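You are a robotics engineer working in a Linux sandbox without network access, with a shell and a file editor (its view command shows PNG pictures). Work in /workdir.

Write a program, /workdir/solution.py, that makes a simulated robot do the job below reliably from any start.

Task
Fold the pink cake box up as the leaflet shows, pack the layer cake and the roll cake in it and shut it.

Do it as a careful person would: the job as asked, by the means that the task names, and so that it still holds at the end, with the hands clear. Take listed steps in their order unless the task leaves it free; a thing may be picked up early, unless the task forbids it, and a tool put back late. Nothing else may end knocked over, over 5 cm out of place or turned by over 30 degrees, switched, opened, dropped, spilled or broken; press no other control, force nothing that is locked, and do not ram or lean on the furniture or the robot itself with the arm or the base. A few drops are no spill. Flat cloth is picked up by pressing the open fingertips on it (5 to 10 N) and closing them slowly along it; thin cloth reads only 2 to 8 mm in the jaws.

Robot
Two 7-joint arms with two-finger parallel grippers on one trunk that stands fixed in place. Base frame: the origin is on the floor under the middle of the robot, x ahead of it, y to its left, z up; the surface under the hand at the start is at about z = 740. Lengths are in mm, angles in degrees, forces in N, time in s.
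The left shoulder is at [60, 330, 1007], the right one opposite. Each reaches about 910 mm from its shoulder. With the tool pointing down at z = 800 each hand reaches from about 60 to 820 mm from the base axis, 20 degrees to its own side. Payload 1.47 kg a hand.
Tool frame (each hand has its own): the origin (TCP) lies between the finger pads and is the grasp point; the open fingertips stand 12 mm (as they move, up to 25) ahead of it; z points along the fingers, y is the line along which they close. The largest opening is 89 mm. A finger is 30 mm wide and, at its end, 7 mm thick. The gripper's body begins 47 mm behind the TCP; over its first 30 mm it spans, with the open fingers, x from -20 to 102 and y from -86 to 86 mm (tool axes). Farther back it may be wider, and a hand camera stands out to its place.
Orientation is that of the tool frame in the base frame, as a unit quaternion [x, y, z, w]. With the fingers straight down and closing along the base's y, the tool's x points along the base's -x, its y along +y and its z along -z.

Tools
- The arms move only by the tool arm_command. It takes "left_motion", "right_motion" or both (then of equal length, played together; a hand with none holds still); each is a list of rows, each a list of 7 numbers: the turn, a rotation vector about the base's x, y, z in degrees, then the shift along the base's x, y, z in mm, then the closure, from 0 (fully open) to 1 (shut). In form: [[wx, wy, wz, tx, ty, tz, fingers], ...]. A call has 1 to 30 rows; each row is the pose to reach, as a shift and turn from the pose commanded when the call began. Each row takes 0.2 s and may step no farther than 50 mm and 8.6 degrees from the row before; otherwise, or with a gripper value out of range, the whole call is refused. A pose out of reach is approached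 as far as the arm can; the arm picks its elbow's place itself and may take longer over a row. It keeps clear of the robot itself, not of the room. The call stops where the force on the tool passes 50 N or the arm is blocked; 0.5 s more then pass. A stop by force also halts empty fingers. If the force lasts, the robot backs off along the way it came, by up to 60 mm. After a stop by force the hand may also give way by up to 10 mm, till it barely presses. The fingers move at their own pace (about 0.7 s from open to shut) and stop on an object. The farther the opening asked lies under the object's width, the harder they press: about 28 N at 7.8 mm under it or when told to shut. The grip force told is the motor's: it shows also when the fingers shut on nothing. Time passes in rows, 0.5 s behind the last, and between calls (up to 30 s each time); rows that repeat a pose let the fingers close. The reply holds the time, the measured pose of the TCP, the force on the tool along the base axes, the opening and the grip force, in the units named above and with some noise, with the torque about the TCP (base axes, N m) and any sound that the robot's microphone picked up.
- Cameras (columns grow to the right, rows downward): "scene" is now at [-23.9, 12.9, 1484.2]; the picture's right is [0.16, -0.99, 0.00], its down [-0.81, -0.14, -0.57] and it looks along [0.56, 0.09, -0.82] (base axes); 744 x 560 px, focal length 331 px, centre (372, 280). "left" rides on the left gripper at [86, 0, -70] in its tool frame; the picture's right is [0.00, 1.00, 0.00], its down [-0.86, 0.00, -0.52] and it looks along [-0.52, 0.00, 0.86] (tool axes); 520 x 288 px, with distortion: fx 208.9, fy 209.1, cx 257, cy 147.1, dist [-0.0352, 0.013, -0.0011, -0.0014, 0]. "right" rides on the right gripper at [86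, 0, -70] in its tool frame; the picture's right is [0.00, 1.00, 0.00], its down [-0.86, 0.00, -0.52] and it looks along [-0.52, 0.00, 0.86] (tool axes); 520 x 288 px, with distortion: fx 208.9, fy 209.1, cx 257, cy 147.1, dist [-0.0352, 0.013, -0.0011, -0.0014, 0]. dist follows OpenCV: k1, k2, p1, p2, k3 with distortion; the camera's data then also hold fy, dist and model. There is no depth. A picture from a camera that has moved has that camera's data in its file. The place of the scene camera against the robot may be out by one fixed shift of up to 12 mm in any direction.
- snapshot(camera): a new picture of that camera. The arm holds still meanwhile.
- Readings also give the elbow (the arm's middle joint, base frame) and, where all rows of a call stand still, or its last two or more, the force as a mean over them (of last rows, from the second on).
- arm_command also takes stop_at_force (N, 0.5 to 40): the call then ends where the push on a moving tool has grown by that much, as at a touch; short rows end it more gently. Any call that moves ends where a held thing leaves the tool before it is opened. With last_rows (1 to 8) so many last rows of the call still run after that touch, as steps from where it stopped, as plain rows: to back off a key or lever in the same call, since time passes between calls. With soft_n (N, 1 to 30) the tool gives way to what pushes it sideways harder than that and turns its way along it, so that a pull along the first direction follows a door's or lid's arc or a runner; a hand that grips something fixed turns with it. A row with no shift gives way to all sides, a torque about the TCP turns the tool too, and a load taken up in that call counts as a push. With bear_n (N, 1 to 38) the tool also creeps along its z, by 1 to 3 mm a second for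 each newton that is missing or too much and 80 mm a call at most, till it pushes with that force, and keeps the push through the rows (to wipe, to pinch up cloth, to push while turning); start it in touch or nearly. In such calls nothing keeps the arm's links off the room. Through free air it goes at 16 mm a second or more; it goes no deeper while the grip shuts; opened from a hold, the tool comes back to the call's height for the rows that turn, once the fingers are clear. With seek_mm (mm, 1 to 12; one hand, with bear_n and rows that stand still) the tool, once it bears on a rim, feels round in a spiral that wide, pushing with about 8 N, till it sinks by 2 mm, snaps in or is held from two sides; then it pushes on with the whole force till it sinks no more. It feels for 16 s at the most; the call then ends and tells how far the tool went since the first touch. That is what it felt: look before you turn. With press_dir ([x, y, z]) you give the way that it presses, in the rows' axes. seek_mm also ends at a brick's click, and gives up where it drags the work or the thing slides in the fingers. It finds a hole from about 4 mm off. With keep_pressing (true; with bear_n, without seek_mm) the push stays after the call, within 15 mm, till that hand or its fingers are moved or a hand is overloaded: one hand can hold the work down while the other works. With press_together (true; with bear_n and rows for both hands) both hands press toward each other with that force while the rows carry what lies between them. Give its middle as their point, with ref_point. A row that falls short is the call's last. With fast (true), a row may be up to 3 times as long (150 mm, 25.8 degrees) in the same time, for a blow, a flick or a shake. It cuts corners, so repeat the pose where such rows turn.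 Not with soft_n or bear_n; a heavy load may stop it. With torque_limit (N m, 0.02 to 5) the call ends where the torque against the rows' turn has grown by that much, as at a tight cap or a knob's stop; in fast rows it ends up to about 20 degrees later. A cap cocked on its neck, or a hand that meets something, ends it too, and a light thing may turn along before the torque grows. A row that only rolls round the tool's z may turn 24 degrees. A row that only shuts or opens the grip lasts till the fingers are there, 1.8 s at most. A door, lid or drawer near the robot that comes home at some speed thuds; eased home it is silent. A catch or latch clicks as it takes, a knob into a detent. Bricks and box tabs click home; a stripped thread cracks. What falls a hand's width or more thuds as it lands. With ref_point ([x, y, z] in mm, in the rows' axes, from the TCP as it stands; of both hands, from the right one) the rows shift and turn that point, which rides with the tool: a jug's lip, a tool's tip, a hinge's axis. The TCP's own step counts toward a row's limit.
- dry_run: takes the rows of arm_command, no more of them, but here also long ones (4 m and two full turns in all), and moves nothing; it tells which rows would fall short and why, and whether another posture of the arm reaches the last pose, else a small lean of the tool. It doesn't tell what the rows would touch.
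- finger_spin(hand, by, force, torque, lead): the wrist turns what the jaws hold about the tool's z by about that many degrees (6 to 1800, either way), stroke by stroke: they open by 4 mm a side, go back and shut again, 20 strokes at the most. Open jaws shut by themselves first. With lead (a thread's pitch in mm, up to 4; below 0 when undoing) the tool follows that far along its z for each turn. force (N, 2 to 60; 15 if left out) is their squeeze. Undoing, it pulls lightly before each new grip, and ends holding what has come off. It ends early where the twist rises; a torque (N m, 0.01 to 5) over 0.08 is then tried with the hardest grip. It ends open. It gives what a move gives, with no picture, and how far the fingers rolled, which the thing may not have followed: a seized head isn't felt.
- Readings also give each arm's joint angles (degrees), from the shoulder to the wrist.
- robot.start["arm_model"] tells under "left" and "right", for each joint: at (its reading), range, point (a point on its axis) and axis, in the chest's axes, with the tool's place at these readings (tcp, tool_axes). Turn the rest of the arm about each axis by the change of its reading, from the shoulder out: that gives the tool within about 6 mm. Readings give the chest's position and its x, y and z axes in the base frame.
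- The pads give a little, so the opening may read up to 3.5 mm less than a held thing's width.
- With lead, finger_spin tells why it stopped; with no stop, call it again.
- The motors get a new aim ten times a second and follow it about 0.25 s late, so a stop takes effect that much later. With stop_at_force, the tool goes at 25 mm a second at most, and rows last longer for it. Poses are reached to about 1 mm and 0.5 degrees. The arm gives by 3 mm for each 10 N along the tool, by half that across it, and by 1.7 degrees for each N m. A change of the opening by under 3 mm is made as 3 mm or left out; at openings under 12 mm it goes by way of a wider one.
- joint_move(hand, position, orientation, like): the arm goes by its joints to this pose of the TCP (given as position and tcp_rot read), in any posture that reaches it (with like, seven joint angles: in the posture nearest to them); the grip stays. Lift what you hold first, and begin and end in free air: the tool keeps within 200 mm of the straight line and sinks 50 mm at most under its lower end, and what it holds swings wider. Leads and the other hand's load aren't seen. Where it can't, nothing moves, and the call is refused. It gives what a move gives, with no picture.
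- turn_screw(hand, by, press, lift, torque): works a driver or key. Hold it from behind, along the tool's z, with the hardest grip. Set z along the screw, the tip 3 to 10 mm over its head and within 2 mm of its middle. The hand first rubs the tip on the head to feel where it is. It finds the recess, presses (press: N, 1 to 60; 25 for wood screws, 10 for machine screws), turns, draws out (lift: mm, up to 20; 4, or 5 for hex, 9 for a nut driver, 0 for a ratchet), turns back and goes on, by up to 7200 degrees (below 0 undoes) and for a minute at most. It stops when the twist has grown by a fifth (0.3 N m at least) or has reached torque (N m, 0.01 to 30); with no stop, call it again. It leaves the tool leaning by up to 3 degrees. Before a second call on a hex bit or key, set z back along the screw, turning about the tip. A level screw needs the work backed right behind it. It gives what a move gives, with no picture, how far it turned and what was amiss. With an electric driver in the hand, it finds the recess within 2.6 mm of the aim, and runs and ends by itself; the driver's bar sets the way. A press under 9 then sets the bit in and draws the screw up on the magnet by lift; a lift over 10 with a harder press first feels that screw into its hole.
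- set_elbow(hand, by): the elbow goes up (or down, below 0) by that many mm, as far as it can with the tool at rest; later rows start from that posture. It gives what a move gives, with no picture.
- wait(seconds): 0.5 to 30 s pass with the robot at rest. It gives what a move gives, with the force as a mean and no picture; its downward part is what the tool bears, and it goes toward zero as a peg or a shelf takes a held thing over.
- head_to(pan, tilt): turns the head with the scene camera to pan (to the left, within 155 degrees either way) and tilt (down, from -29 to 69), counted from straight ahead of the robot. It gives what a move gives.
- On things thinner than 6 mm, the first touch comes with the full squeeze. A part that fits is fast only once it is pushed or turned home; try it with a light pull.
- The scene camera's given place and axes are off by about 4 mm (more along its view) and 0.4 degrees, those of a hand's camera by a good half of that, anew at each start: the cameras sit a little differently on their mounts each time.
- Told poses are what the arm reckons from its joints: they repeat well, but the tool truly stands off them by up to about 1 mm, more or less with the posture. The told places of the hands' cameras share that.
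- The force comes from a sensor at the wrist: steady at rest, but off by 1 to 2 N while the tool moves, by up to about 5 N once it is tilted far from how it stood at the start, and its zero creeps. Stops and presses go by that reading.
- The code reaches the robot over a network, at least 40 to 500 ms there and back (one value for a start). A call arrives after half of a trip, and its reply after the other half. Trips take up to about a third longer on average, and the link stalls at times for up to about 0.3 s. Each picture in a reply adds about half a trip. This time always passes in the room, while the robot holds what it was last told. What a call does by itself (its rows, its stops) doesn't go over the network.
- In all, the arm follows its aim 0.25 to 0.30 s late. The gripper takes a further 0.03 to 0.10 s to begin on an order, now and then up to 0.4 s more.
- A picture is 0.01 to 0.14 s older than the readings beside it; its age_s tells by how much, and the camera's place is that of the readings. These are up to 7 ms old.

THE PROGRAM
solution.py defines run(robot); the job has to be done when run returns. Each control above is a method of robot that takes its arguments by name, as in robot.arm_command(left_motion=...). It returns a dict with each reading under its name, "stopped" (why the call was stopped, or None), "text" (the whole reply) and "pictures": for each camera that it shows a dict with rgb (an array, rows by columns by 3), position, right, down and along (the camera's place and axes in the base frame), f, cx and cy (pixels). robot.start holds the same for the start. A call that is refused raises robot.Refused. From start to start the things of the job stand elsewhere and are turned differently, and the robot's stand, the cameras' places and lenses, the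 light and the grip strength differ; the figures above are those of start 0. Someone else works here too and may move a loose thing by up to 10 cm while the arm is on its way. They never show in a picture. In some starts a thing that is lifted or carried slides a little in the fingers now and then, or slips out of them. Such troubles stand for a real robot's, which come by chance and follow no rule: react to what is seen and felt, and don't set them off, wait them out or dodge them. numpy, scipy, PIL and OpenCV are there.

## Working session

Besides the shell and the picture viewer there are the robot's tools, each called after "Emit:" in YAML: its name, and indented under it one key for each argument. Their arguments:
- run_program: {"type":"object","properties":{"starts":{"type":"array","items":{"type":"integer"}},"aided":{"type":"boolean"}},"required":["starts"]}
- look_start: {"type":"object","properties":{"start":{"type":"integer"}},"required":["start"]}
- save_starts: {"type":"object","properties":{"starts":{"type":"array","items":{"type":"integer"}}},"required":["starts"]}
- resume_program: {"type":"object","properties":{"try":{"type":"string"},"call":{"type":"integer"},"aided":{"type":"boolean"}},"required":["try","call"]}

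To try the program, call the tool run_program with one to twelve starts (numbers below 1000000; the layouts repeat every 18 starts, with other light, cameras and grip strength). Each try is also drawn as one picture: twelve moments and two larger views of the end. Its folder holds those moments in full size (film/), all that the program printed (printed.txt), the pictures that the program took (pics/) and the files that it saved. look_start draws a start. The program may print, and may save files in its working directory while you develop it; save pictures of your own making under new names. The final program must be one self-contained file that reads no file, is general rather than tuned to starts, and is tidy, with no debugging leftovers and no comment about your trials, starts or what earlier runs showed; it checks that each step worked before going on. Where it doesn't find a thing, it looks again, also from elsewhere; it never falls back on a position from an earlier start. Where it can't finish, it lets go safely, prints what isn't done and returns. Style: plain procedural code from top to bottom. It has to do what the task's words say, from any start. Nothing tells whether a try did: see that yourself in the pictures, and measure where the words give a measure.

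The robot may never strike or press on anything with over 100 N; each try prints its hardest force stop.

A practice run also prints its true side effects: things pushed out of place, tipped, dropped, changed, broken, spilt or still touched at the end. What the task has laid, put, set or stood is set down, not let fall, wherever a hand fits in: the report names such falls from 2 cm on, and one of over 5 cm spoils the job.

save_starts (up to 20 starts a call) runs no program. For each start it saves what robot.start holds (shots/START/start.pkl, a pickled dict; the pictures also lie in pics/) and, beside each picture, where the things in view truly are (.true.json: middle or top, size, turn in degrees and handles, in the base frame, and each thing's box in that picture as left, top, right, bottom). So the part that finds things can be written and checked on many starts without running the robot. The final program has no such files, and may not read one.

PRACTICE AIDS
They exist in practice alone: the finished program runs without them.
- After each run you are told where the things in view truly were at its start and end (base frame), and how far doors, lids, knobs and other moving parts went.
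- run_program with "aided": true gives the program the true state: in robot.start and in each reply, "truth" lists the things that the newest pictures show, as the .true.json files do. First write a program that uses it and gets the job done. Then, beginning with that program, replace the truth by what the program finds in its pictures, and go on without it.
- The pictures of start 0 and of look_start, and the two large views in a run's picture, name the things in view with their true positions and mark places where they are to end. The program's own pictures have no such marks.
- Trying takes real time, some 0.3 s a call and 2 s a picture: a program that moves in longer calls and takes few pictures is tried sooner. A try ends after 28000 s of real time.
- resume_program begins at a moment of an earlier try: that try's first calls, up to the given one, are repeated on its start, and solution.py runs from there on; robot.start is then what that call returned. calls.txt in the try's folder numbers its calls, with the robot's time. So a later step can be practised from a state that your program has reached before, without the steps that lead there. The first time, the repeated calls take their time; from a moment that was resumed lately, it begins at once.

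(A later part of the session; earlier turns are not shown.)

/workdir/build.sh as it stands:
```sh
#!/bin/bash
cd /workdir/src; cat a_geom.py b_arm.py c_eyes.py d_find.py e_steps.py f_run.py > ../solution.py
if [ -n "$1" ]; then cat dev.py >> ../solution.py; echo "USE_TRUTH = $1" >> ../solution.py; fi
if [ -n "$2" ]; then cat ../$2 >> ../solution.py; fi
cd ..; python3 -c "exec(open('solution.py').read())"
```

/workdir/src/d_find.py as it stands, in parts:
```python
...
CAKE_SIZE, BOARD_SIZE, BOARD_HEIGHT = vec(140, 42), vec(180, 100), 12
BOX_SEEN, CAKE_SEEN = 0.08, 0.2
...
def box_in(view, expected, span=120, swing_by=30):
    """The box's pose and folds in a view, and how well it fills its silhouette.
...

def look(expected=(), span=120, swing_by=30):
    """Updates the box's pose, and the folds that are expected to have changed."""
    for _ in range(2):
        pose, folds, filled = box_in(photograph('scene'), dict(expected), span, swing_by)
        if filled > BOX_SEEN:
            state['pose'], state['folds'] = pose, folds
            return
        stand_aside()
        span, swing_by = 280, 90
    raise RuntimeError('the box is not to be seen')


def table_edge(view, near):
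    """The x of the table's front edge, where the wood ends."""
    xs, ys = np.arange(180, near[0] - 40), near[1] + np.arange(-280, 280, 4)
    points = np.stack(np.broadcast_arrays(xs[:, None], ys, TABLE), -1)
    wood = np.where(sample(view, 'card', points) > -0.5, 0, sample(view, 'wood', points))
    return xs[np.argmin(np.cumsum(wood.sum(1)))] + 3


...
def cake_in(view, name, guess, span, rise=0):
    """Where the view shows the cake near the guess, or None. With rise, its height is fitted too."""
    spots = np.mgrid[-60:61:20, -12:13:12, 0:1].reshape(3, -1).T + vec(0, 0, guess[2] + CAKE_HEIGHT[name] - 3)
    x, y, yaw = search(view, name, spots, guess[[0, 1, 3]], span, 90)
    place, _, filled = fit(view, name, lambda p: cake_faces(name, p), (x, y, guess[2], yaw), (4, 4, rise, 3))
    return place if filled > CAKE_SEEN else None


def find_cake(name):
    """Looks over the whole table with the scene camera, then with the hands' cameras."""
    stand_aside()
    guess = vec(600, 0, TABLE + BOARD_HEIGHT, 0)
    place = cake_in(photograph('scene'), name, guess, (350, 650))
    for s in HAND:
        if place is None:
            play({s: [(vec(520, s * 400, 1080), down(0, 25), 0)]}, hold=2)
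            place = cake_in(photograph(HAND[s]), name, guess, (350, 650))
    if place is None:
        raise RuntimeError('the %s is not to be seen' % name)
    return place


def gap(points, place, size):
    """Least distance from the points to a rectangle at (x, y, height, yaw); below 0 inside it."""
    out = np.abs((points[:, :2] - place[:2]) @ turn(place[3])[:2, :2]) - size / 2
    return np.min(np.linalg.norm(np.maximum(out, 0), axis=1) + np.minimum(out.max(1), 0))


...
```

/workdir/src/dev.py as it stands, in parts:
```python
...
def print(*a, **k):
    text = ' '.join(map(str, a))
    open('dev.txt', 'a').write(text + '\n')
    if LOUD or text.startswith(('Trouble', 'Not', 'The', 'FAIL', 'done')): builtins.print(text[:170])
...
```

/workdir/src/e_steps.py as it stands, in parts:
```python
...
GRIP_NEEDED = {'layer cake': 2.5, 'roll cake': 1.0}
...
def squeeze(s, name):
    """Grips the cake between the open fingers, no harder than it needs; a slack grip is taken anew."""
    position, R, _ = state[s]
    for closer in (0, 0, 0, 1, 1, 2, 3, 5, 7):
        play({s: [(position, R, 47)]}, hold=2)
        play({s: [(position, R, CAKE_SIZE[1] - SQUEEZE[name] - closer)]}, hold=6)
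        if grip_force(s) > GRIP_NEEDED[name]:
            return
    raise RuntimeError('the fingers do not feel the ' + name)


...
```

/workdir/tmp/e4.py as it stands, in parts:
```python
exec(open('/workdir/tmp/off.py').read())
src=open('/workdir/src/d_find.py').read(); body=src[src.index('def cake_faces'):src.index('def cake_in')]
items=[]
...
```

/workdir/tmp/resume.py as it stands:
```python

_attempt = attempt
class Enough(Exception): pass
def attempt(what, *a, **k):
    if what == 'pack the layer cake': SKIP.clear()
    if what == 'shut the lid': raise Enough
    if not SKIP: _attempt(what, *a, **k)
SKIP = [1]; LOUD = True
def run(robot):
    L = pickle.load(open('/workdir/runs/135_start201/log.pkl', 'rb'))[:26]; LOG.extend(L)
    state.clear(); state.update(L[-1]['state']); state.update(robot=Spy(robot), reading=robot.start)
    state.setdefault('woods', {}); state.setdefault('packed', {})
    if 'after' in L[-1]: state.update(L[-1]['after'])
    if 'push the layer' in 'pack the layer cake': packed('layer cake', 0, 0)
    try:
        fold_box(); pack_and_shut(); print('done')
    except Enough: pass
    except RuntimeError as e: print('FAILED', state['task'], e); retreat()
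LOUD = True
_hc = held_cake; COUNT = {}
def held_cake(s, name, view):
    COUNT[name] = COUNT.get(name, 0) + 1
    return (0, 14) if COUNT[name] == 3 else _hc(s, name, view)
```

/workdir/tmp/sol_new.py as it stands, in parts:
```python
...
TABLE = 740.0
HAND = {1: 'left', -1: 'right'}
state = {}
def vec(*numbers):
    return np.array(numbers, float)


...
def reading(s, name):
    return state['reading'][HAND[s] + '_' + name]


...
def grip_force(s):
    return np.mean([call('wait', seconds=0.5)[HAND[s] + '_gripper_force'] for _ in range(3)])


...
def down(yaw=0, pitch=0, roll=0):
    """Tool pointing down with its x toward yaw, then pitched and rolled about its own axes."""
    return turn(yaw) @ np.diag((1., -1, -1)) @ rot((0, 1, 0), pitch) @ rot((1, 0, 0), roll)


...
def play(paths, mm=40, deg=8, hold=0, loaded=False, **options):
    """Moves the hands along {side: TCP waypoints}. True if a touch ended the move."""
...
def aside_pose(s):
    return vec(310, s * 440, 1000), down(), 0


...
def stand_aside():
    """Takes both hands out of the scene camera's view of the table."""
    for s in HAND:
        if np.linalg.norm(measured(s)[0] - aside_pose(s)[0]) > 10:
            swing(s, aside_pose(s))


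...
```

```bash
cd /workdir; for f in runs/121_*/dev.txt; do echo -n "$(echo $f | cut -d/ -f2) "; grep -E "^      grip|^        F |Trouble.*cake|stop.*cake" $f | sed -e 's/ *F /F/' -e 's/ *grip.*shut/ [shut/' -e 's/ at /@/' -e 's/.*\[stop\].*/STOP/' -e 's/Trouble.*cake:/TR/' | tr '\n' ' ' | cut -c1-330; echo; done; ls runs/102_start4 runs/121_start4; for f in runs/102_*; do echo $f; cut -c1-200 $f/printed.txt | head -14; done | head -90
```

```text
121_start0 F1.8@38.1/37.6 F2.0@38.1/37.6 STOP F1.8@38.1/37.6 STOP F0.9@38.1/37.6 F1.1@37.5/37.6 F1.3@38.1/37.6 F1.8@36.7/37.6 F5.0@33.5/31.6  [shut 18) F5.5@33.5/31.6 F4.7@33.5/31.6 F1.9@38.1/37.6 F2.2@37.3/37.6 F1.5@38.1/37.6 F1.7@38.1/37.6 STOP F0.9@38.1/37.6 F1.1@37.5/37.6 F1.1@38.1/37.6 F3.8@34.3/32.6  [shut 22) F3.6@34.3/32.6 F3.6@34.

121_start1 F2.3@38.1/37.6 STOP F0.9@38.1/37.6 STOP F0.7@37.6/37.6 F0.7@38.1/37.6 STOP F0.3@38.1/37.6 F1.4@36.5/36.6 F1.0@36.8/36.6 F4.3@33.6/31.6  [shut 23) F4.1@33.6/31.6 F3.5@33.3/31.6 F1.7@38.1/37.6 STOP F1.7@38.1/37.6 F1.9@37.6/37.6 F1.4@38.4/37.6 F1.7@38.1/37.6 STOP F0.6@38.1/37.6 STOP F0.4@38.1/37.6 F4.8@33.3/31.6  [shut 22) F4.9@33.

121_start10 F2.2@38.1/37.6 STOP F0.5@38.1/37.6 F1.7@36.0/36.6 F2.1@36.0/35.6 F2.7@35.3/35.6 F2.7@35.3/35.6 F3.6@34.3/35.6  [shut 18) F3.4@34.3/35.6 F2.9@34.3/35.6 STOP STOP F0.8@38.1/37.6 F1.6@36.8/37.6  [shut 20) F1.8@36.8/37.6 F1.7@36.8/37.6 

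121_start11 STOP F0.9@37.8/37.6 STOP F0.8@37.4/37.6 F1.5@36.3/37.6 F1.3@36.7/36.6 STOP F0.8@36.7/36.6 F1.4@35.9/36.6 F1.7@35.1/35.6 F5.3@32.4/30.6  [shut 23) F5.1@32.4/30.6 F4.9@32.4/30.6 F1.8@37.8/37.6 F3.3@36.3/37.6  [shut 23) F3.0@36.3/37.6 F3.0@36.3/37.6 

121_start12 F2.0@38.0/37.6 F2.2@38.0/37.6 STOP F0.9@38.0/37.6 F1.5@37.6/37.6 STOP F1.2@38.0/37.6 STOP F0.6@38.0/37.6 STOP F1.0@38.0/37.6 STOP F2.1@33.3/32.6 TR the fingers do not feel the layer cake F0.0@37.3/37.6 F0.2@36.3/36.6 F0.6@35.6/35.6 F0.3@35.6/35.6 F1.0@33.7/34.6 F1.4@34.0/33.6 F3.2@33.7/33.6 STOP F3.2@28.7/28.6  [shut 23) F3.2@28

121_start15 F2.2@38.0/37.6 F2.1@37.6/37.6 F2.0@38.4/37.6 F2.0@38.0/37.6 F2.0@37.6/37.6 F1.9@38.4/37.6 F1.8@38.0/37.6 F6.0@34.4/32.6  [shut 22) F6.0@34.4/32.6 F5.9@34.0/32.6 F1.8@38.0/37.6 STOP F0.7@38.4/37.6 F1.3@37.6/37.6 STOP F1.3@37.6/37.6 F1.3@38.0/37.6 F1.4@37.2/37.6 F1.2@37.6/37.6 F4.0@34.4/32.6  [shut 23) F4.3@34.4/32.6 F4.2@34.0/32.

121_start16 F2.3@38.1/37.6 F2.0@37.8/37.6 STOP F0.8@38.4/37.6 F1.3@37.8/37.6 F1.7@36.8/37.6 F2.3@35.8/36.6  [shut 23) F1.8@35.8/36.6 F2.0@35.8/36.6 F1.7@38.1/37.6 F2.4@37.1/37.6 F2.3@37.1/37.6 F2.1@38.1/37.6 F3.3@36.5/37.6  [shut 23) F3.0@36.5/37.6 F3.4@36.5/37.6 

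121_start17 F2.1@37.9/37.6 F2.0@37.6/37.6 F1.9@37.9/37.6 F2.3@37.9/37.6 F2.4@37.6/37.6 F1.9@38.4/37.6 F2.4@37.9/37.6 F6.2@34.4/32.6  [shut 20) F6.1@34.4/32.6 F5.7@34.4/32.6 F2.1@37.9/37.6 STOP F0.9@37.6/37.6 STOP F0.8@37.6/37.6 F2.0@36.4/37.6  [shut 23) F1.8@36.4/37.6 F1.7@36.4/37.6 

121_start2 F2.3@38.0/37.6 F2.3@37.2/37.6 F2.6@38.0/37.6 F1.5@38.0/37.6 STOP F0.3@37.6/37.6 STOP F0.7@36.9/36.6 STOP F0.9@36.5/36.6 F4.2@32.9/31.6  [shut 21) F4.1@32.9/31.6 F3.7@32.9/31.6 F2.1@37.2/37.6 F2.2@38.0/37.6 STOP F0.5@38.0/37.6 F1.8@36.9/36.6 F1.5@37.2/36.6 F1.6@36.9/36.6 STOP F0.9@36.9/36.6 F4.2@33.2/31.6  [shut 18) F4.5@33.2/31.

121_start4 F2.4@38.1/37.6 F2.1@38.1/37.6 F2.5@37.1/37.6 F1.8@38.1/37.6 STOP F0.6@38.4/37.6 F0.8@37.7/37.6 STOP F0.3@38.1/37.6 F4.7@32.6/31.6  [shut 24) F4.8@32.6/31.6 F4.6@32.6/31.6 F2.1@38.1/37.6 F2.2@37.1/37.6 STOP F0.9@38.1/37.6 F0.9@37.7/37.6 F0.8@38.1/37.6 F1.4@37.1/37.6 F1.2@37.7/37.6 F4.0@34.3/32.6  [shut 23) F4.2@34.3/32.6 F3.9@34.

121_start5 F2.0@38.0/37.6 F2.0@38.0/37.6 F1.5@38.4/37.6 F1.8@38.0/37.6 F1.9@38.0/37.6 F1.9@38.4/37.6 F2.0@38.4/37.6 F6.0@34.4/32.6  [shut 23) F5.8@34.4/32.6 F6.0@34.4/32.6 F2.0@38.0/37.6 F1.7@38.4/37.6 F1.9@38.0/37.6 STOP F1.9@38.0/37.6 STOP F1.9@38.0/37.6 F1.8@37.6/37.6 F1.8@38.4/37.6 F5.7@34.4/32.6  [shut 23) F5.4@34.4/32.6 F5.5@34.4/32.

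121_start8 F1.9@37.8/37.6 STOP F2.1@37.8/37.6 F2.3@37.8/37.6 STOP F0.3@37.8/37.6 F1.5@36.7/36.6 F1.4@37.1/36.6 F1.5@36.7/36.6 F4.6@33.5/31.6  [shut 21) F4.3@33.5/31.6 F5.2@33.1/31.6 F1.6@37.8/37.6 F1.6@37.8/37.6 F1.5@37.8/37.6 F1.2@38.2/37.6 F1.7@37.8/37.6 F2.3@37.8/37.6 F1.7@37.8/37.6 F5.7@34.3/32.6  [shut 21) F5.7@34.3/32.6 F5.8@34.3/32.

runs/102_start4:
calls.txt
film
film.png
log.pkl
pics
printed.txt
solution.py

runs/121_start4:
calls.txt
dev.txt
film
film.png
log.pkl
pics
printed.txt
solution.py
runs/102_start0
layer 38/1.9 37/2.1 36/2.8 37/2.0 S5s1!38/1.8 s6!37/1.9 s4!38/2.2 S4!37/1.2 [140.0, 42.0, 34.0]
roll  38/0.9 37/2.0 S538/0.7 s3!38/0.8 37/1.1 S338/0.7 S538/0.7 S5!39/0.7 38/0.5 [140.0, 42.0, 35.0]
The box is folded, packed and shut.
runs/102_start1
layer 38/1.9 38/2.4 s5!38/1.8 38/1.8 37/2.1 s7!37/1.9 38/1.9 37/1.7 s6!38/1.8 38/2.0 s7!38/1.7 38/1.9 37/2.1 !38/1.9 37/1.9 s6!38/1.7 [140.0, 42.0, 34.0]
roll  38/1.0 S537/1.7 38/0.9 38/1.2 S538/0.7 38/0.5 S538/1.0 38/0.6 S538/1.0 36/2.2 38/0.6 [140.0, 42.0, 35.0]
The box is folded, packed and shut.
runs/102_start11
layer s1!37/1.7 s137/1.9 37/1.7 37/2.4 S4!36/1.6 [140.0, 42.0, 34.0]
roll  38/1.2 37/2.5 37/1.8 38/1.8 S538/0.9 38/0.7 37/1.3 s438/0.8 [140.0, 42.0, 35.0]
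The box is folded, packed and shut.
runs/102_start24
layer 38/1.7 37/2.0 37/2.2 !38/2.2 37/2.1 S4!38/0.9 s5!36/1.6 S5!37/0.8 [140.0, 42.0, 34.0]
roll  38/1.4 38/2.2 S538/0.5 [140.0, 42.0, 35.0]
The box is folded, packed and shut.
runs/102_start4
layer 38/1.9 38/1.8 S4!37/0.8 [140.0, 42.0, 34.0]
roll  38/1.0 S438/0.9 S438/0.9 38/0.9 37/1.1 [140.0, 42.0, 35.0]
The box is folded, packed and shut.
runs/102_start43
layer 38/2.1 38/2.2 S338/1.5 38/2.3 37/2.5 38/2.2 37/2.5 38/2.4 37/2.3 S437/1.4 [140.0, 42.0, 34.0]
roll  38/1.2 37/1.7 S4!38/0.6 38/0.4 [140.0, 42.0, 35.0]
The box is folded, packed and shut.
runs/102_start44
layer 38/1.4 38/1.8 38/1.6 38/2.0 38/1.9 38/2.3 s3!38/1.8 38/2.0 38/2.0 38/1.9 38/1.8 38/1.9 38/1.8 38/2.1 38/1.9 38/2.1 [140.0, 42.0, 34.0]
roll  38/1.0 38/1.2 39/1.2 38/1.2 39/1.3 38/1.8 39/1.3 38/1.5 39/1.2 38/1.3 s738/1.6 38/1.5 38/1.5 38/1.3 39/1.3 38/1.4 [140.0, 42.0, 35.0]
The box is folded, packed and shut.
runs/102_start45
layer s6!38/2.0 s7!38/2.0 !38/2.0 38/1.9 s3!38/2.4 37/2.4 s538/2.0 38/2.3 38/1.8 37/2.4 s4!38/1.9 36/2.6 37/2.1 37/2.7 s1!38/2.4 s1!38/2.1 [140.0, 42.0, 34.0]
roll  38/1.0 38/1.9 38/1.8 38/1.5 S5!38/0.4 [140.0, 42.0, 35.0]
The box is folded, packed and shut.
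runs/102_start46
layer 37/2.3 37/1.9 S5s5!38/1.6 s4!37/1.4 S5!37/1.3 s7!37/1.6 S5!37/1.6 S5!37/1.1 S5!37/1.3 s4!37/1.4 S5!37/1.1 [140.0, 42.0, 34.0]
roll  38/1.3 37/1.9 37/2.0 S538/1.0 38/0.9 37/1.4 38/0.9 S538/0.7 S5!39/0.6 S538/0.5 [140.0, 42.0, 35.0]
The box is folded, packed and shut.
runs/102_start47
layer 38/1.5 38/1.9 38/1.8 38/1.8 38/2.1 38/2.2 38/2.3 S4!37/0.6 [140.0, 42.0, 34.0]
roll  38/1.3 38/1.5 s3!39/1.2 38/1.2 S538/1.0 38/1.2 39/1.5 38/1.4 S538/1.4 S5s4!38/0.3 [140.0, 42.0, 35.0]
The box is folded, packed and shut.
runs/102_start48
layer 38/1.8 38/1.9 37/2.7 38/2.1 37/2.0 37/2.7 37/2.2 S4!37/1.3 37/1.4 s6!37/1.5 37/1.9 s1!37/1.3 36/2.0 37/1.8 37/1.2 S5!38/0.8 [140.0, 42.0, 34.0]
roll  38/1.3 38/1.7 S538/1.6 38/1.5 S538/1.2 38/1.0 S5!38/0.2 [140.0, 42.0, 35.0]
The box is folded, packed and shut.
runs/102_start6
layer 36/3.5 38/2.0 35/4.3 S3!37/1.2 !37/0.8 [140.0, 42.0, 34.0]
roll  S4!38/0.6 37/1.5 38/0.8 37/1.3 [140.0, 42.0, 35.0]
The box is folded, packed and shut.
```

```bash
cd /workdir; python3 - <<'EOF'
p='src/d_find.py'; s=open(p).read()
old=s[s.index('def look(expected'):s.index('def table_edge')]
new='''def views(y):
    """Pictures of the table for as long as they are asked for: twice from the head, then from each hand held at this y."""
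    yield photograph('scene')
    stand_aside()
    yield photograph('scene')
    for s in HAND:
        play({s: [(vec(500, s * y, 1080), down(0, 25), 0)]}, hold=2)
        view = photograph(HAND[s])
        play({s: [aside_pose(s)]})
        yield view


def look(expected=(), span=120, swing_by=30):
    """Updates the box's pose, and the folds that are expected to have changed."""
    for view in views(80):
        pose, folds, filled = box_in(view, dict(expected), span, swing_by)
        if filled > BOX_SEEN:
            state['pose'], state['folds'] = pose, folds
            return
        span, swing_by = 280, 90
    raise RuntimeError('the box is not to be seen')


'''
s=s.replace(old,new)
old=s[s.index('def find_cake'):s.index('def gap(')]
new='''def find_cake(name):
    """Looks for a cake over the whole table."""
    stand_aside()
    for view in views(400):
        place = cake_in(view, name, vec(600, 0, TABLE + BOARD_HEIGHT, 0), (350, 650))
        if place is not None:
            return place
    raise RuntimeError('the %s is not to be seen' % name)


'''
s=s.replace(old,new)
open(p,'w').write(s)
p='src/e_steps.py'; s=open(p).read()
old='''        if grip_force(s) > GRIP_NEEDED[name]:
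            return
'''
new='''        force = grip_force(s)
        if force > GRIP_NEEDED[name]:
            if force < 0.3 * (CAKE_SIZE[1] - reading(s, 'gripper_width')):
                print('The %s has given in the grip and may keep a dent.' % name)
            return
'''
assert old in s; open(p,'w').write(s.replace(old,new))
EOF
cat > tmp/xv.py <<'EOF'
_ph = photograph
BLIND = {'n': 0}
def photograph(camera):
    v = _ph(camera)
    if camera == 'scene' and BLIND['n'] > 0:
        BLIND['n'] -= 1
        for k in ('card', 'layer cake', 'roll cake'): v[k] = v[k] * 0 - 1
    return v
_at2 = attempt
def attempt(what, *a, **k):
    if what == 'pack the layer cake':
        BLIND['n'] = 2; look(); print('box by hand', state['pose'])
        BLIND['n'] = 2; print('layer', find_cake('layer cake'))
        BLIND['n'] = 2; print('roll', find_cake('roll cake'))
        BLIND['n'] = 0; look(); print('box by head', state['pose'])
    _at2(what, *a, **k)
EOF
python3 rs.py 142_start232 'pack the layer cake' '' tmp/xv.py; python3 stub.py 3 2>&1 | tail -3
```

```text
call 214 t 611.0 after fold the right wing
The roll cake has given in the grip and may keep a dent.
The box is folded, packed and shut.
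722.2000000000007 [(1, 'layer cake', array([-0.1,  1. ,  0. ]), 52)]
```

```bash
cd /workdir; python3 rs.py 142_start232 'pack the layer cake' '' tmp/xv.py; tail -5 solution.py
```

```text
call 214 t 611.0 after fold the right wing
        BLIND['n'] = 2; look(); print('box by hand', state['pose'])
        BLIND['n'] = 2; print('layer', find_cake('layer cake'))
        BLIND['n'] = 2; print('roll', find_cake('roll cake'))
        BLIND['n'] = 0; look(); print('box by head', state['pose'])
    _at2(what, *a, **k)
```

Emit:
resume_program:
  try: "142_start232"
  call: 214
  aided: true

```text
start 232: the program ran to its end; ended at 828 s after 118 calls; force stops 0; side effects: none; picture: runs/143_start232/film.png
truly, at the start (base frame, mm): pink cake box middle [539.0, 96.0, 741.0], turned -58.0 degrees; layer cake middle [681.0, 433.0, 769.0], turned -65.0 degrees; pink cake box inside top [542.0, 98.0, 742.0], turned -58.0 degrees; roll cake middle [705.0, -133.0, 769.0], turned 30.0 degrees; pink cake box right front ear middle [526.0, -56.0, 741.0], turned to -0.0 degrees (shut 90.0, open 0.0); pink cake box front wall middle [460.0, 47.0, 741.0], turned to 0.0 degrees (shut 90.0, open 0.0); pink cake box left inner wall middle [439.0, 255.0, 741.0], turned to 0.0 degrees (shut 90.0, open 0.0); pink cake box left wall top middle [456.0, 228.0, 741.0], turned to 0.0 degrees (shut 90.0, open 0.0); pink cake box right outer wall middle [605.0, -10.0, 741.0], turned to 0.0 degrees (shut 90.0, open 0.0); pink cake box right wall top middle [621.0, -37.0, 741.0], turned to 0.0 degrees (shut 90.0, open 0.0); pink cake box left outer wall middle [472.0, 202.0, 741.0], turned to 0.0 degrees (shut 90.0, open 0.0); pink cake box right inner wall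 middle [638.0, -63.0, 741.0], turned to 0.0 degrees (shut 90.0, open 0.0); pink cake box left front ear middle [397.0, 151.0, 741.0], turned to -0.0 degrees (shut 90.0, open 0.0); pink cake box left back ear middle [551.0, 247.0, 741.0], turned to 0.0 degrees (shut 90.0, open 0.0); red work board middle [705.0, -133.0, 746.0], turned 30.0 degrees; pink cake box right back ear middle [680.0, 41.0, 741.0], turned to 0.0 degrees (shut 90.0, open 0.0)
truly, at the end (base frame, mm): pink cake box left wall top middle [450.0, 94.0, 799.0], turned to 89.8 degrees (shut 90.0, open 0.0); pink cake box right wall top middle [456.0, -93.0, 799.0], turned to 88.5 degrees (shut 90.0, open 0.0); pink cake box left outer wall middle [450.0, 96.0, 770.0], turned to 89.5 degrees (shut 90.0, open 0.0); pink cake box right outer wall middle [457.0, -96.0, 770.0], turned to 89.5 degrees (shut 90.0, open 0.0); pink cake box left inner wall middle [450.0, 91.0, 770.0], turned to 89.5 degrees (shut 90.0, open 0.0); pink cake box right inner wall middle [456.0, -91.0, 771.0], turned to 90.8 degrees (shut 90.0, open 0.0); pink cake box right lid wing middle [455.0, -85.0, 775.0], turned to 96.7 degrees (shut 90.0, open 0.0); pink cake box lid middle [453.0, 0.0, 797.0], turned to 90.9 degrees (shut 90.0, open 0.0); pink cake box front wall middle [389.0, -2.0, 770.0], turned to 89.4 degrees (shut 90.0, open 0.0); pink cake box tuck flap middle [391.0, -2.0, 769.0], turned to 88.6 degrees (shut 90.0, open 0.0); pink cake box back wall middle [516.0, 2.0, 770.0], turned to 91.0 degrees (shut 90.0, open 0.0); red work board middle [705.0, -133.0, 746.0], turned 30.0 degrees; black work board middle [681.0, 433.0, 746.0], turned -65.0 degrees
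truly, parts that move: pink cake box right front ear turns from 90 (shut) to 0 (open) degrees: -0 at the start, -14.1 to 164.4 on the way, 89.6 at the end; pink cake box front wall turns from 90 (shut) to 0 (open) degrees: 0 at the start, 0 to 144.8 on the way, 89.4 at the end; pink cake box left inner wall turns from 90 (shut) to 0 (open) degrees: 0 at the start, 0 to 104.6 on the way, 89.5 at the end; pink cake box left wall top turns from 90 (shut) to 0 (open) degrees: 0 at the start, -0.1 to 103.5 on the way, 89.8 at the end; pink cake box right outer wall turns from 90 (shut) to 0 (open) degrees: 0 at the start, 0 to 90.5 on the way, 89.5 at the end; pink cake box right wall top turns from 90 (shut) to 0 (open) degrees: 0 at the start, -0.1 to 103.6 on the way, 88.5 at the end; pink cake box left outer wall turns from 90 (shut) to 0 (open) degrees: 0 at the start, -0.7 to 90.5 on the way, 89.5 at the end; pink cake box right inner wall turns from 90 (shut) to 0 (open) degrees: 0 at the start, 0 to 105.7 on the way, 90.8 at the end
0.1 -2. ] 
box by hand [456.2   2.1   0. ]
      scene layer [681. 433. 752. -65.] err None
      scene layer [681. 433. 752. -65.] err None
      left layer [681. 433. 752. -65.] err [ 1.4 -1.1  0.  -0.6]
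layer [682.4 431.9 752.  -65.6]
      scene roll  [ 705. -133.  752.   30.] err None
      scene roll  [ 705. -133.  752.   30.] err None
      left roll  [ 705. -133.  752.   30.] err None
      right roll  [ 705. -133.  752.   30.] err [4.  4.5 0.  0.2]
roll [ 709.  -128.5  752.    30.2]
 641 fold the right win [457.   2.   2.] err [-2.6 -0.7 -0.3] 
box by head [454.4   1.3   1.7]
      scene layer [681. 433. 752. -65.] err [-5.5 -6.   0.  -0.2]
      left layer [681. 433. 752. -65.] err [-0.4  1.4 -4.   0. ]
      left layer [681. 433. 752. -65.] err [-0.4  0.4 -2.3  0. ]
        F 6.0 at 34.8/32.6
      grip 5.7 at 34.8/32.6 tips 17.2 (shut 21)
      left layer [681. 433. 752. -65.] err [-1.5  0.4 -0.8  1.4]
      left layer [389. 213. 783. -88.] err [-0.1  1.9 -0.4 -3.6]
      left layer [389. 213. 783. -88.] err None
        F 5.8 at 34.3/32.6
 685 pack the layer cak [457.   2.   2.] err [-3.2 -0.7 -0.3] 
      scene layer [445.  -1. 742. -89.] err [ 0.8 -1.7  0.  -0.1]
          post left [-12, -16, 23, 138, 7, 57, 6] off 24 tight 1 j7 [4, 25, 39, 124, -49, 34, 171]
 712 push the layer cak [457.   2.   2.] err [-4.  -0.9 -0.6] 
      scene layer [494.   0. 742. -87.] err [-2.5 -0.9  0.  -1.2]
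      scene roll  [ 705. -133.  752.   30.] err [-3.8  2.   0.  -1.2]
      right roll  [ 705. -133.  752.   30.] err [ 0.1  3.8  3.  -0.1]
      right roll  [ 705. -133.  752.   30.] err [ 0.4  4.   2.6 -0.1]
        F 1.7 at 38.0/37.6
      grip 1.8 at 38.0/37.6 tips 21.8 (shut 17)
      right roll  [ 703. -130.  751.   30.] err [-0.9  4.8 -0.2 -0.5]
      right roll  [ 398. -217.  782.   91.] err [-3.8 -0.8  0.3 -0.5]
      right roll  [ 398. -217.  782.   91.] err [ 0.5 -0.3  0.3  1.7]
        F 1.8 at 38.0/37.6
          post right [-39, -22, 47, 138, 19, 59, -4] off 50 
 761 pack the roll cake [457.   2.   2.] err [-3.6 -1.1 -0.2] 
      scene roll  [435.   2. 741.  91.] err [ 0.9 -0.6  1.   1.2]
      tuck [-7. -0.  3.] front=90.7 lid=60.9 tuck=114.2 box[453.0, 0.0, 741.0] t0
      tuck [-2.  1.  0.] front=89.6 lid=84.0 tuck=95.1 box[453.0, 0.0, 741.0] t0
 819 shut the lid [457.   2.   2.] err [-2.1 -2.6 -0.7] lid=91/85 tuck=nan/74 back=nan/90
 826 shut the lid [457.   2.   2.] err [-4.4 -2.6  0.1] 
   side view: lid 87.3 True true 90.9 None 89.4
done
```

```bash
cd /workdir; ./build.sh; grep -nE "open\(|pickle|truth|import |trial|debug|print\(" solution.py; python3 -m pyflakes solution.py 2>&1 | head; wc -l solution.py; awk 'length>135' solution.py | wc -l; ls runs | sed 's/.*start//' | sort -n | uniq | tr '\n' ' '
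```

```text
6:import re
8:import cv2
9:import numpy as np
10:from scipy.spatial.transform import Rotation
297:                print('The', HAND[s], 'hand could not move away freely:', trouble)
899:                print('The %s has given in the grip and may keep a dent.' % name)
1048:            print('Trouble while trying to %s: %s' % (what, trouble))
1166:        print('The box is folded, packed and shut.')
1168:        print('Not done: could not %s (%s); the steps after it are left undone.' % (state['task'], trouble))
python3.13: No module named pyflakes
1169 solution.py
1
0 1 2 3 4 5 6 7 8 9 10 11 12 13 14 15 16 17 19 24 29 37 42 43 44 45 46 47 48 198 200 201 204 205 206 207 209 210 211 212 213 217 220 221 226 232 233 235 238 239 244 250 251 
```

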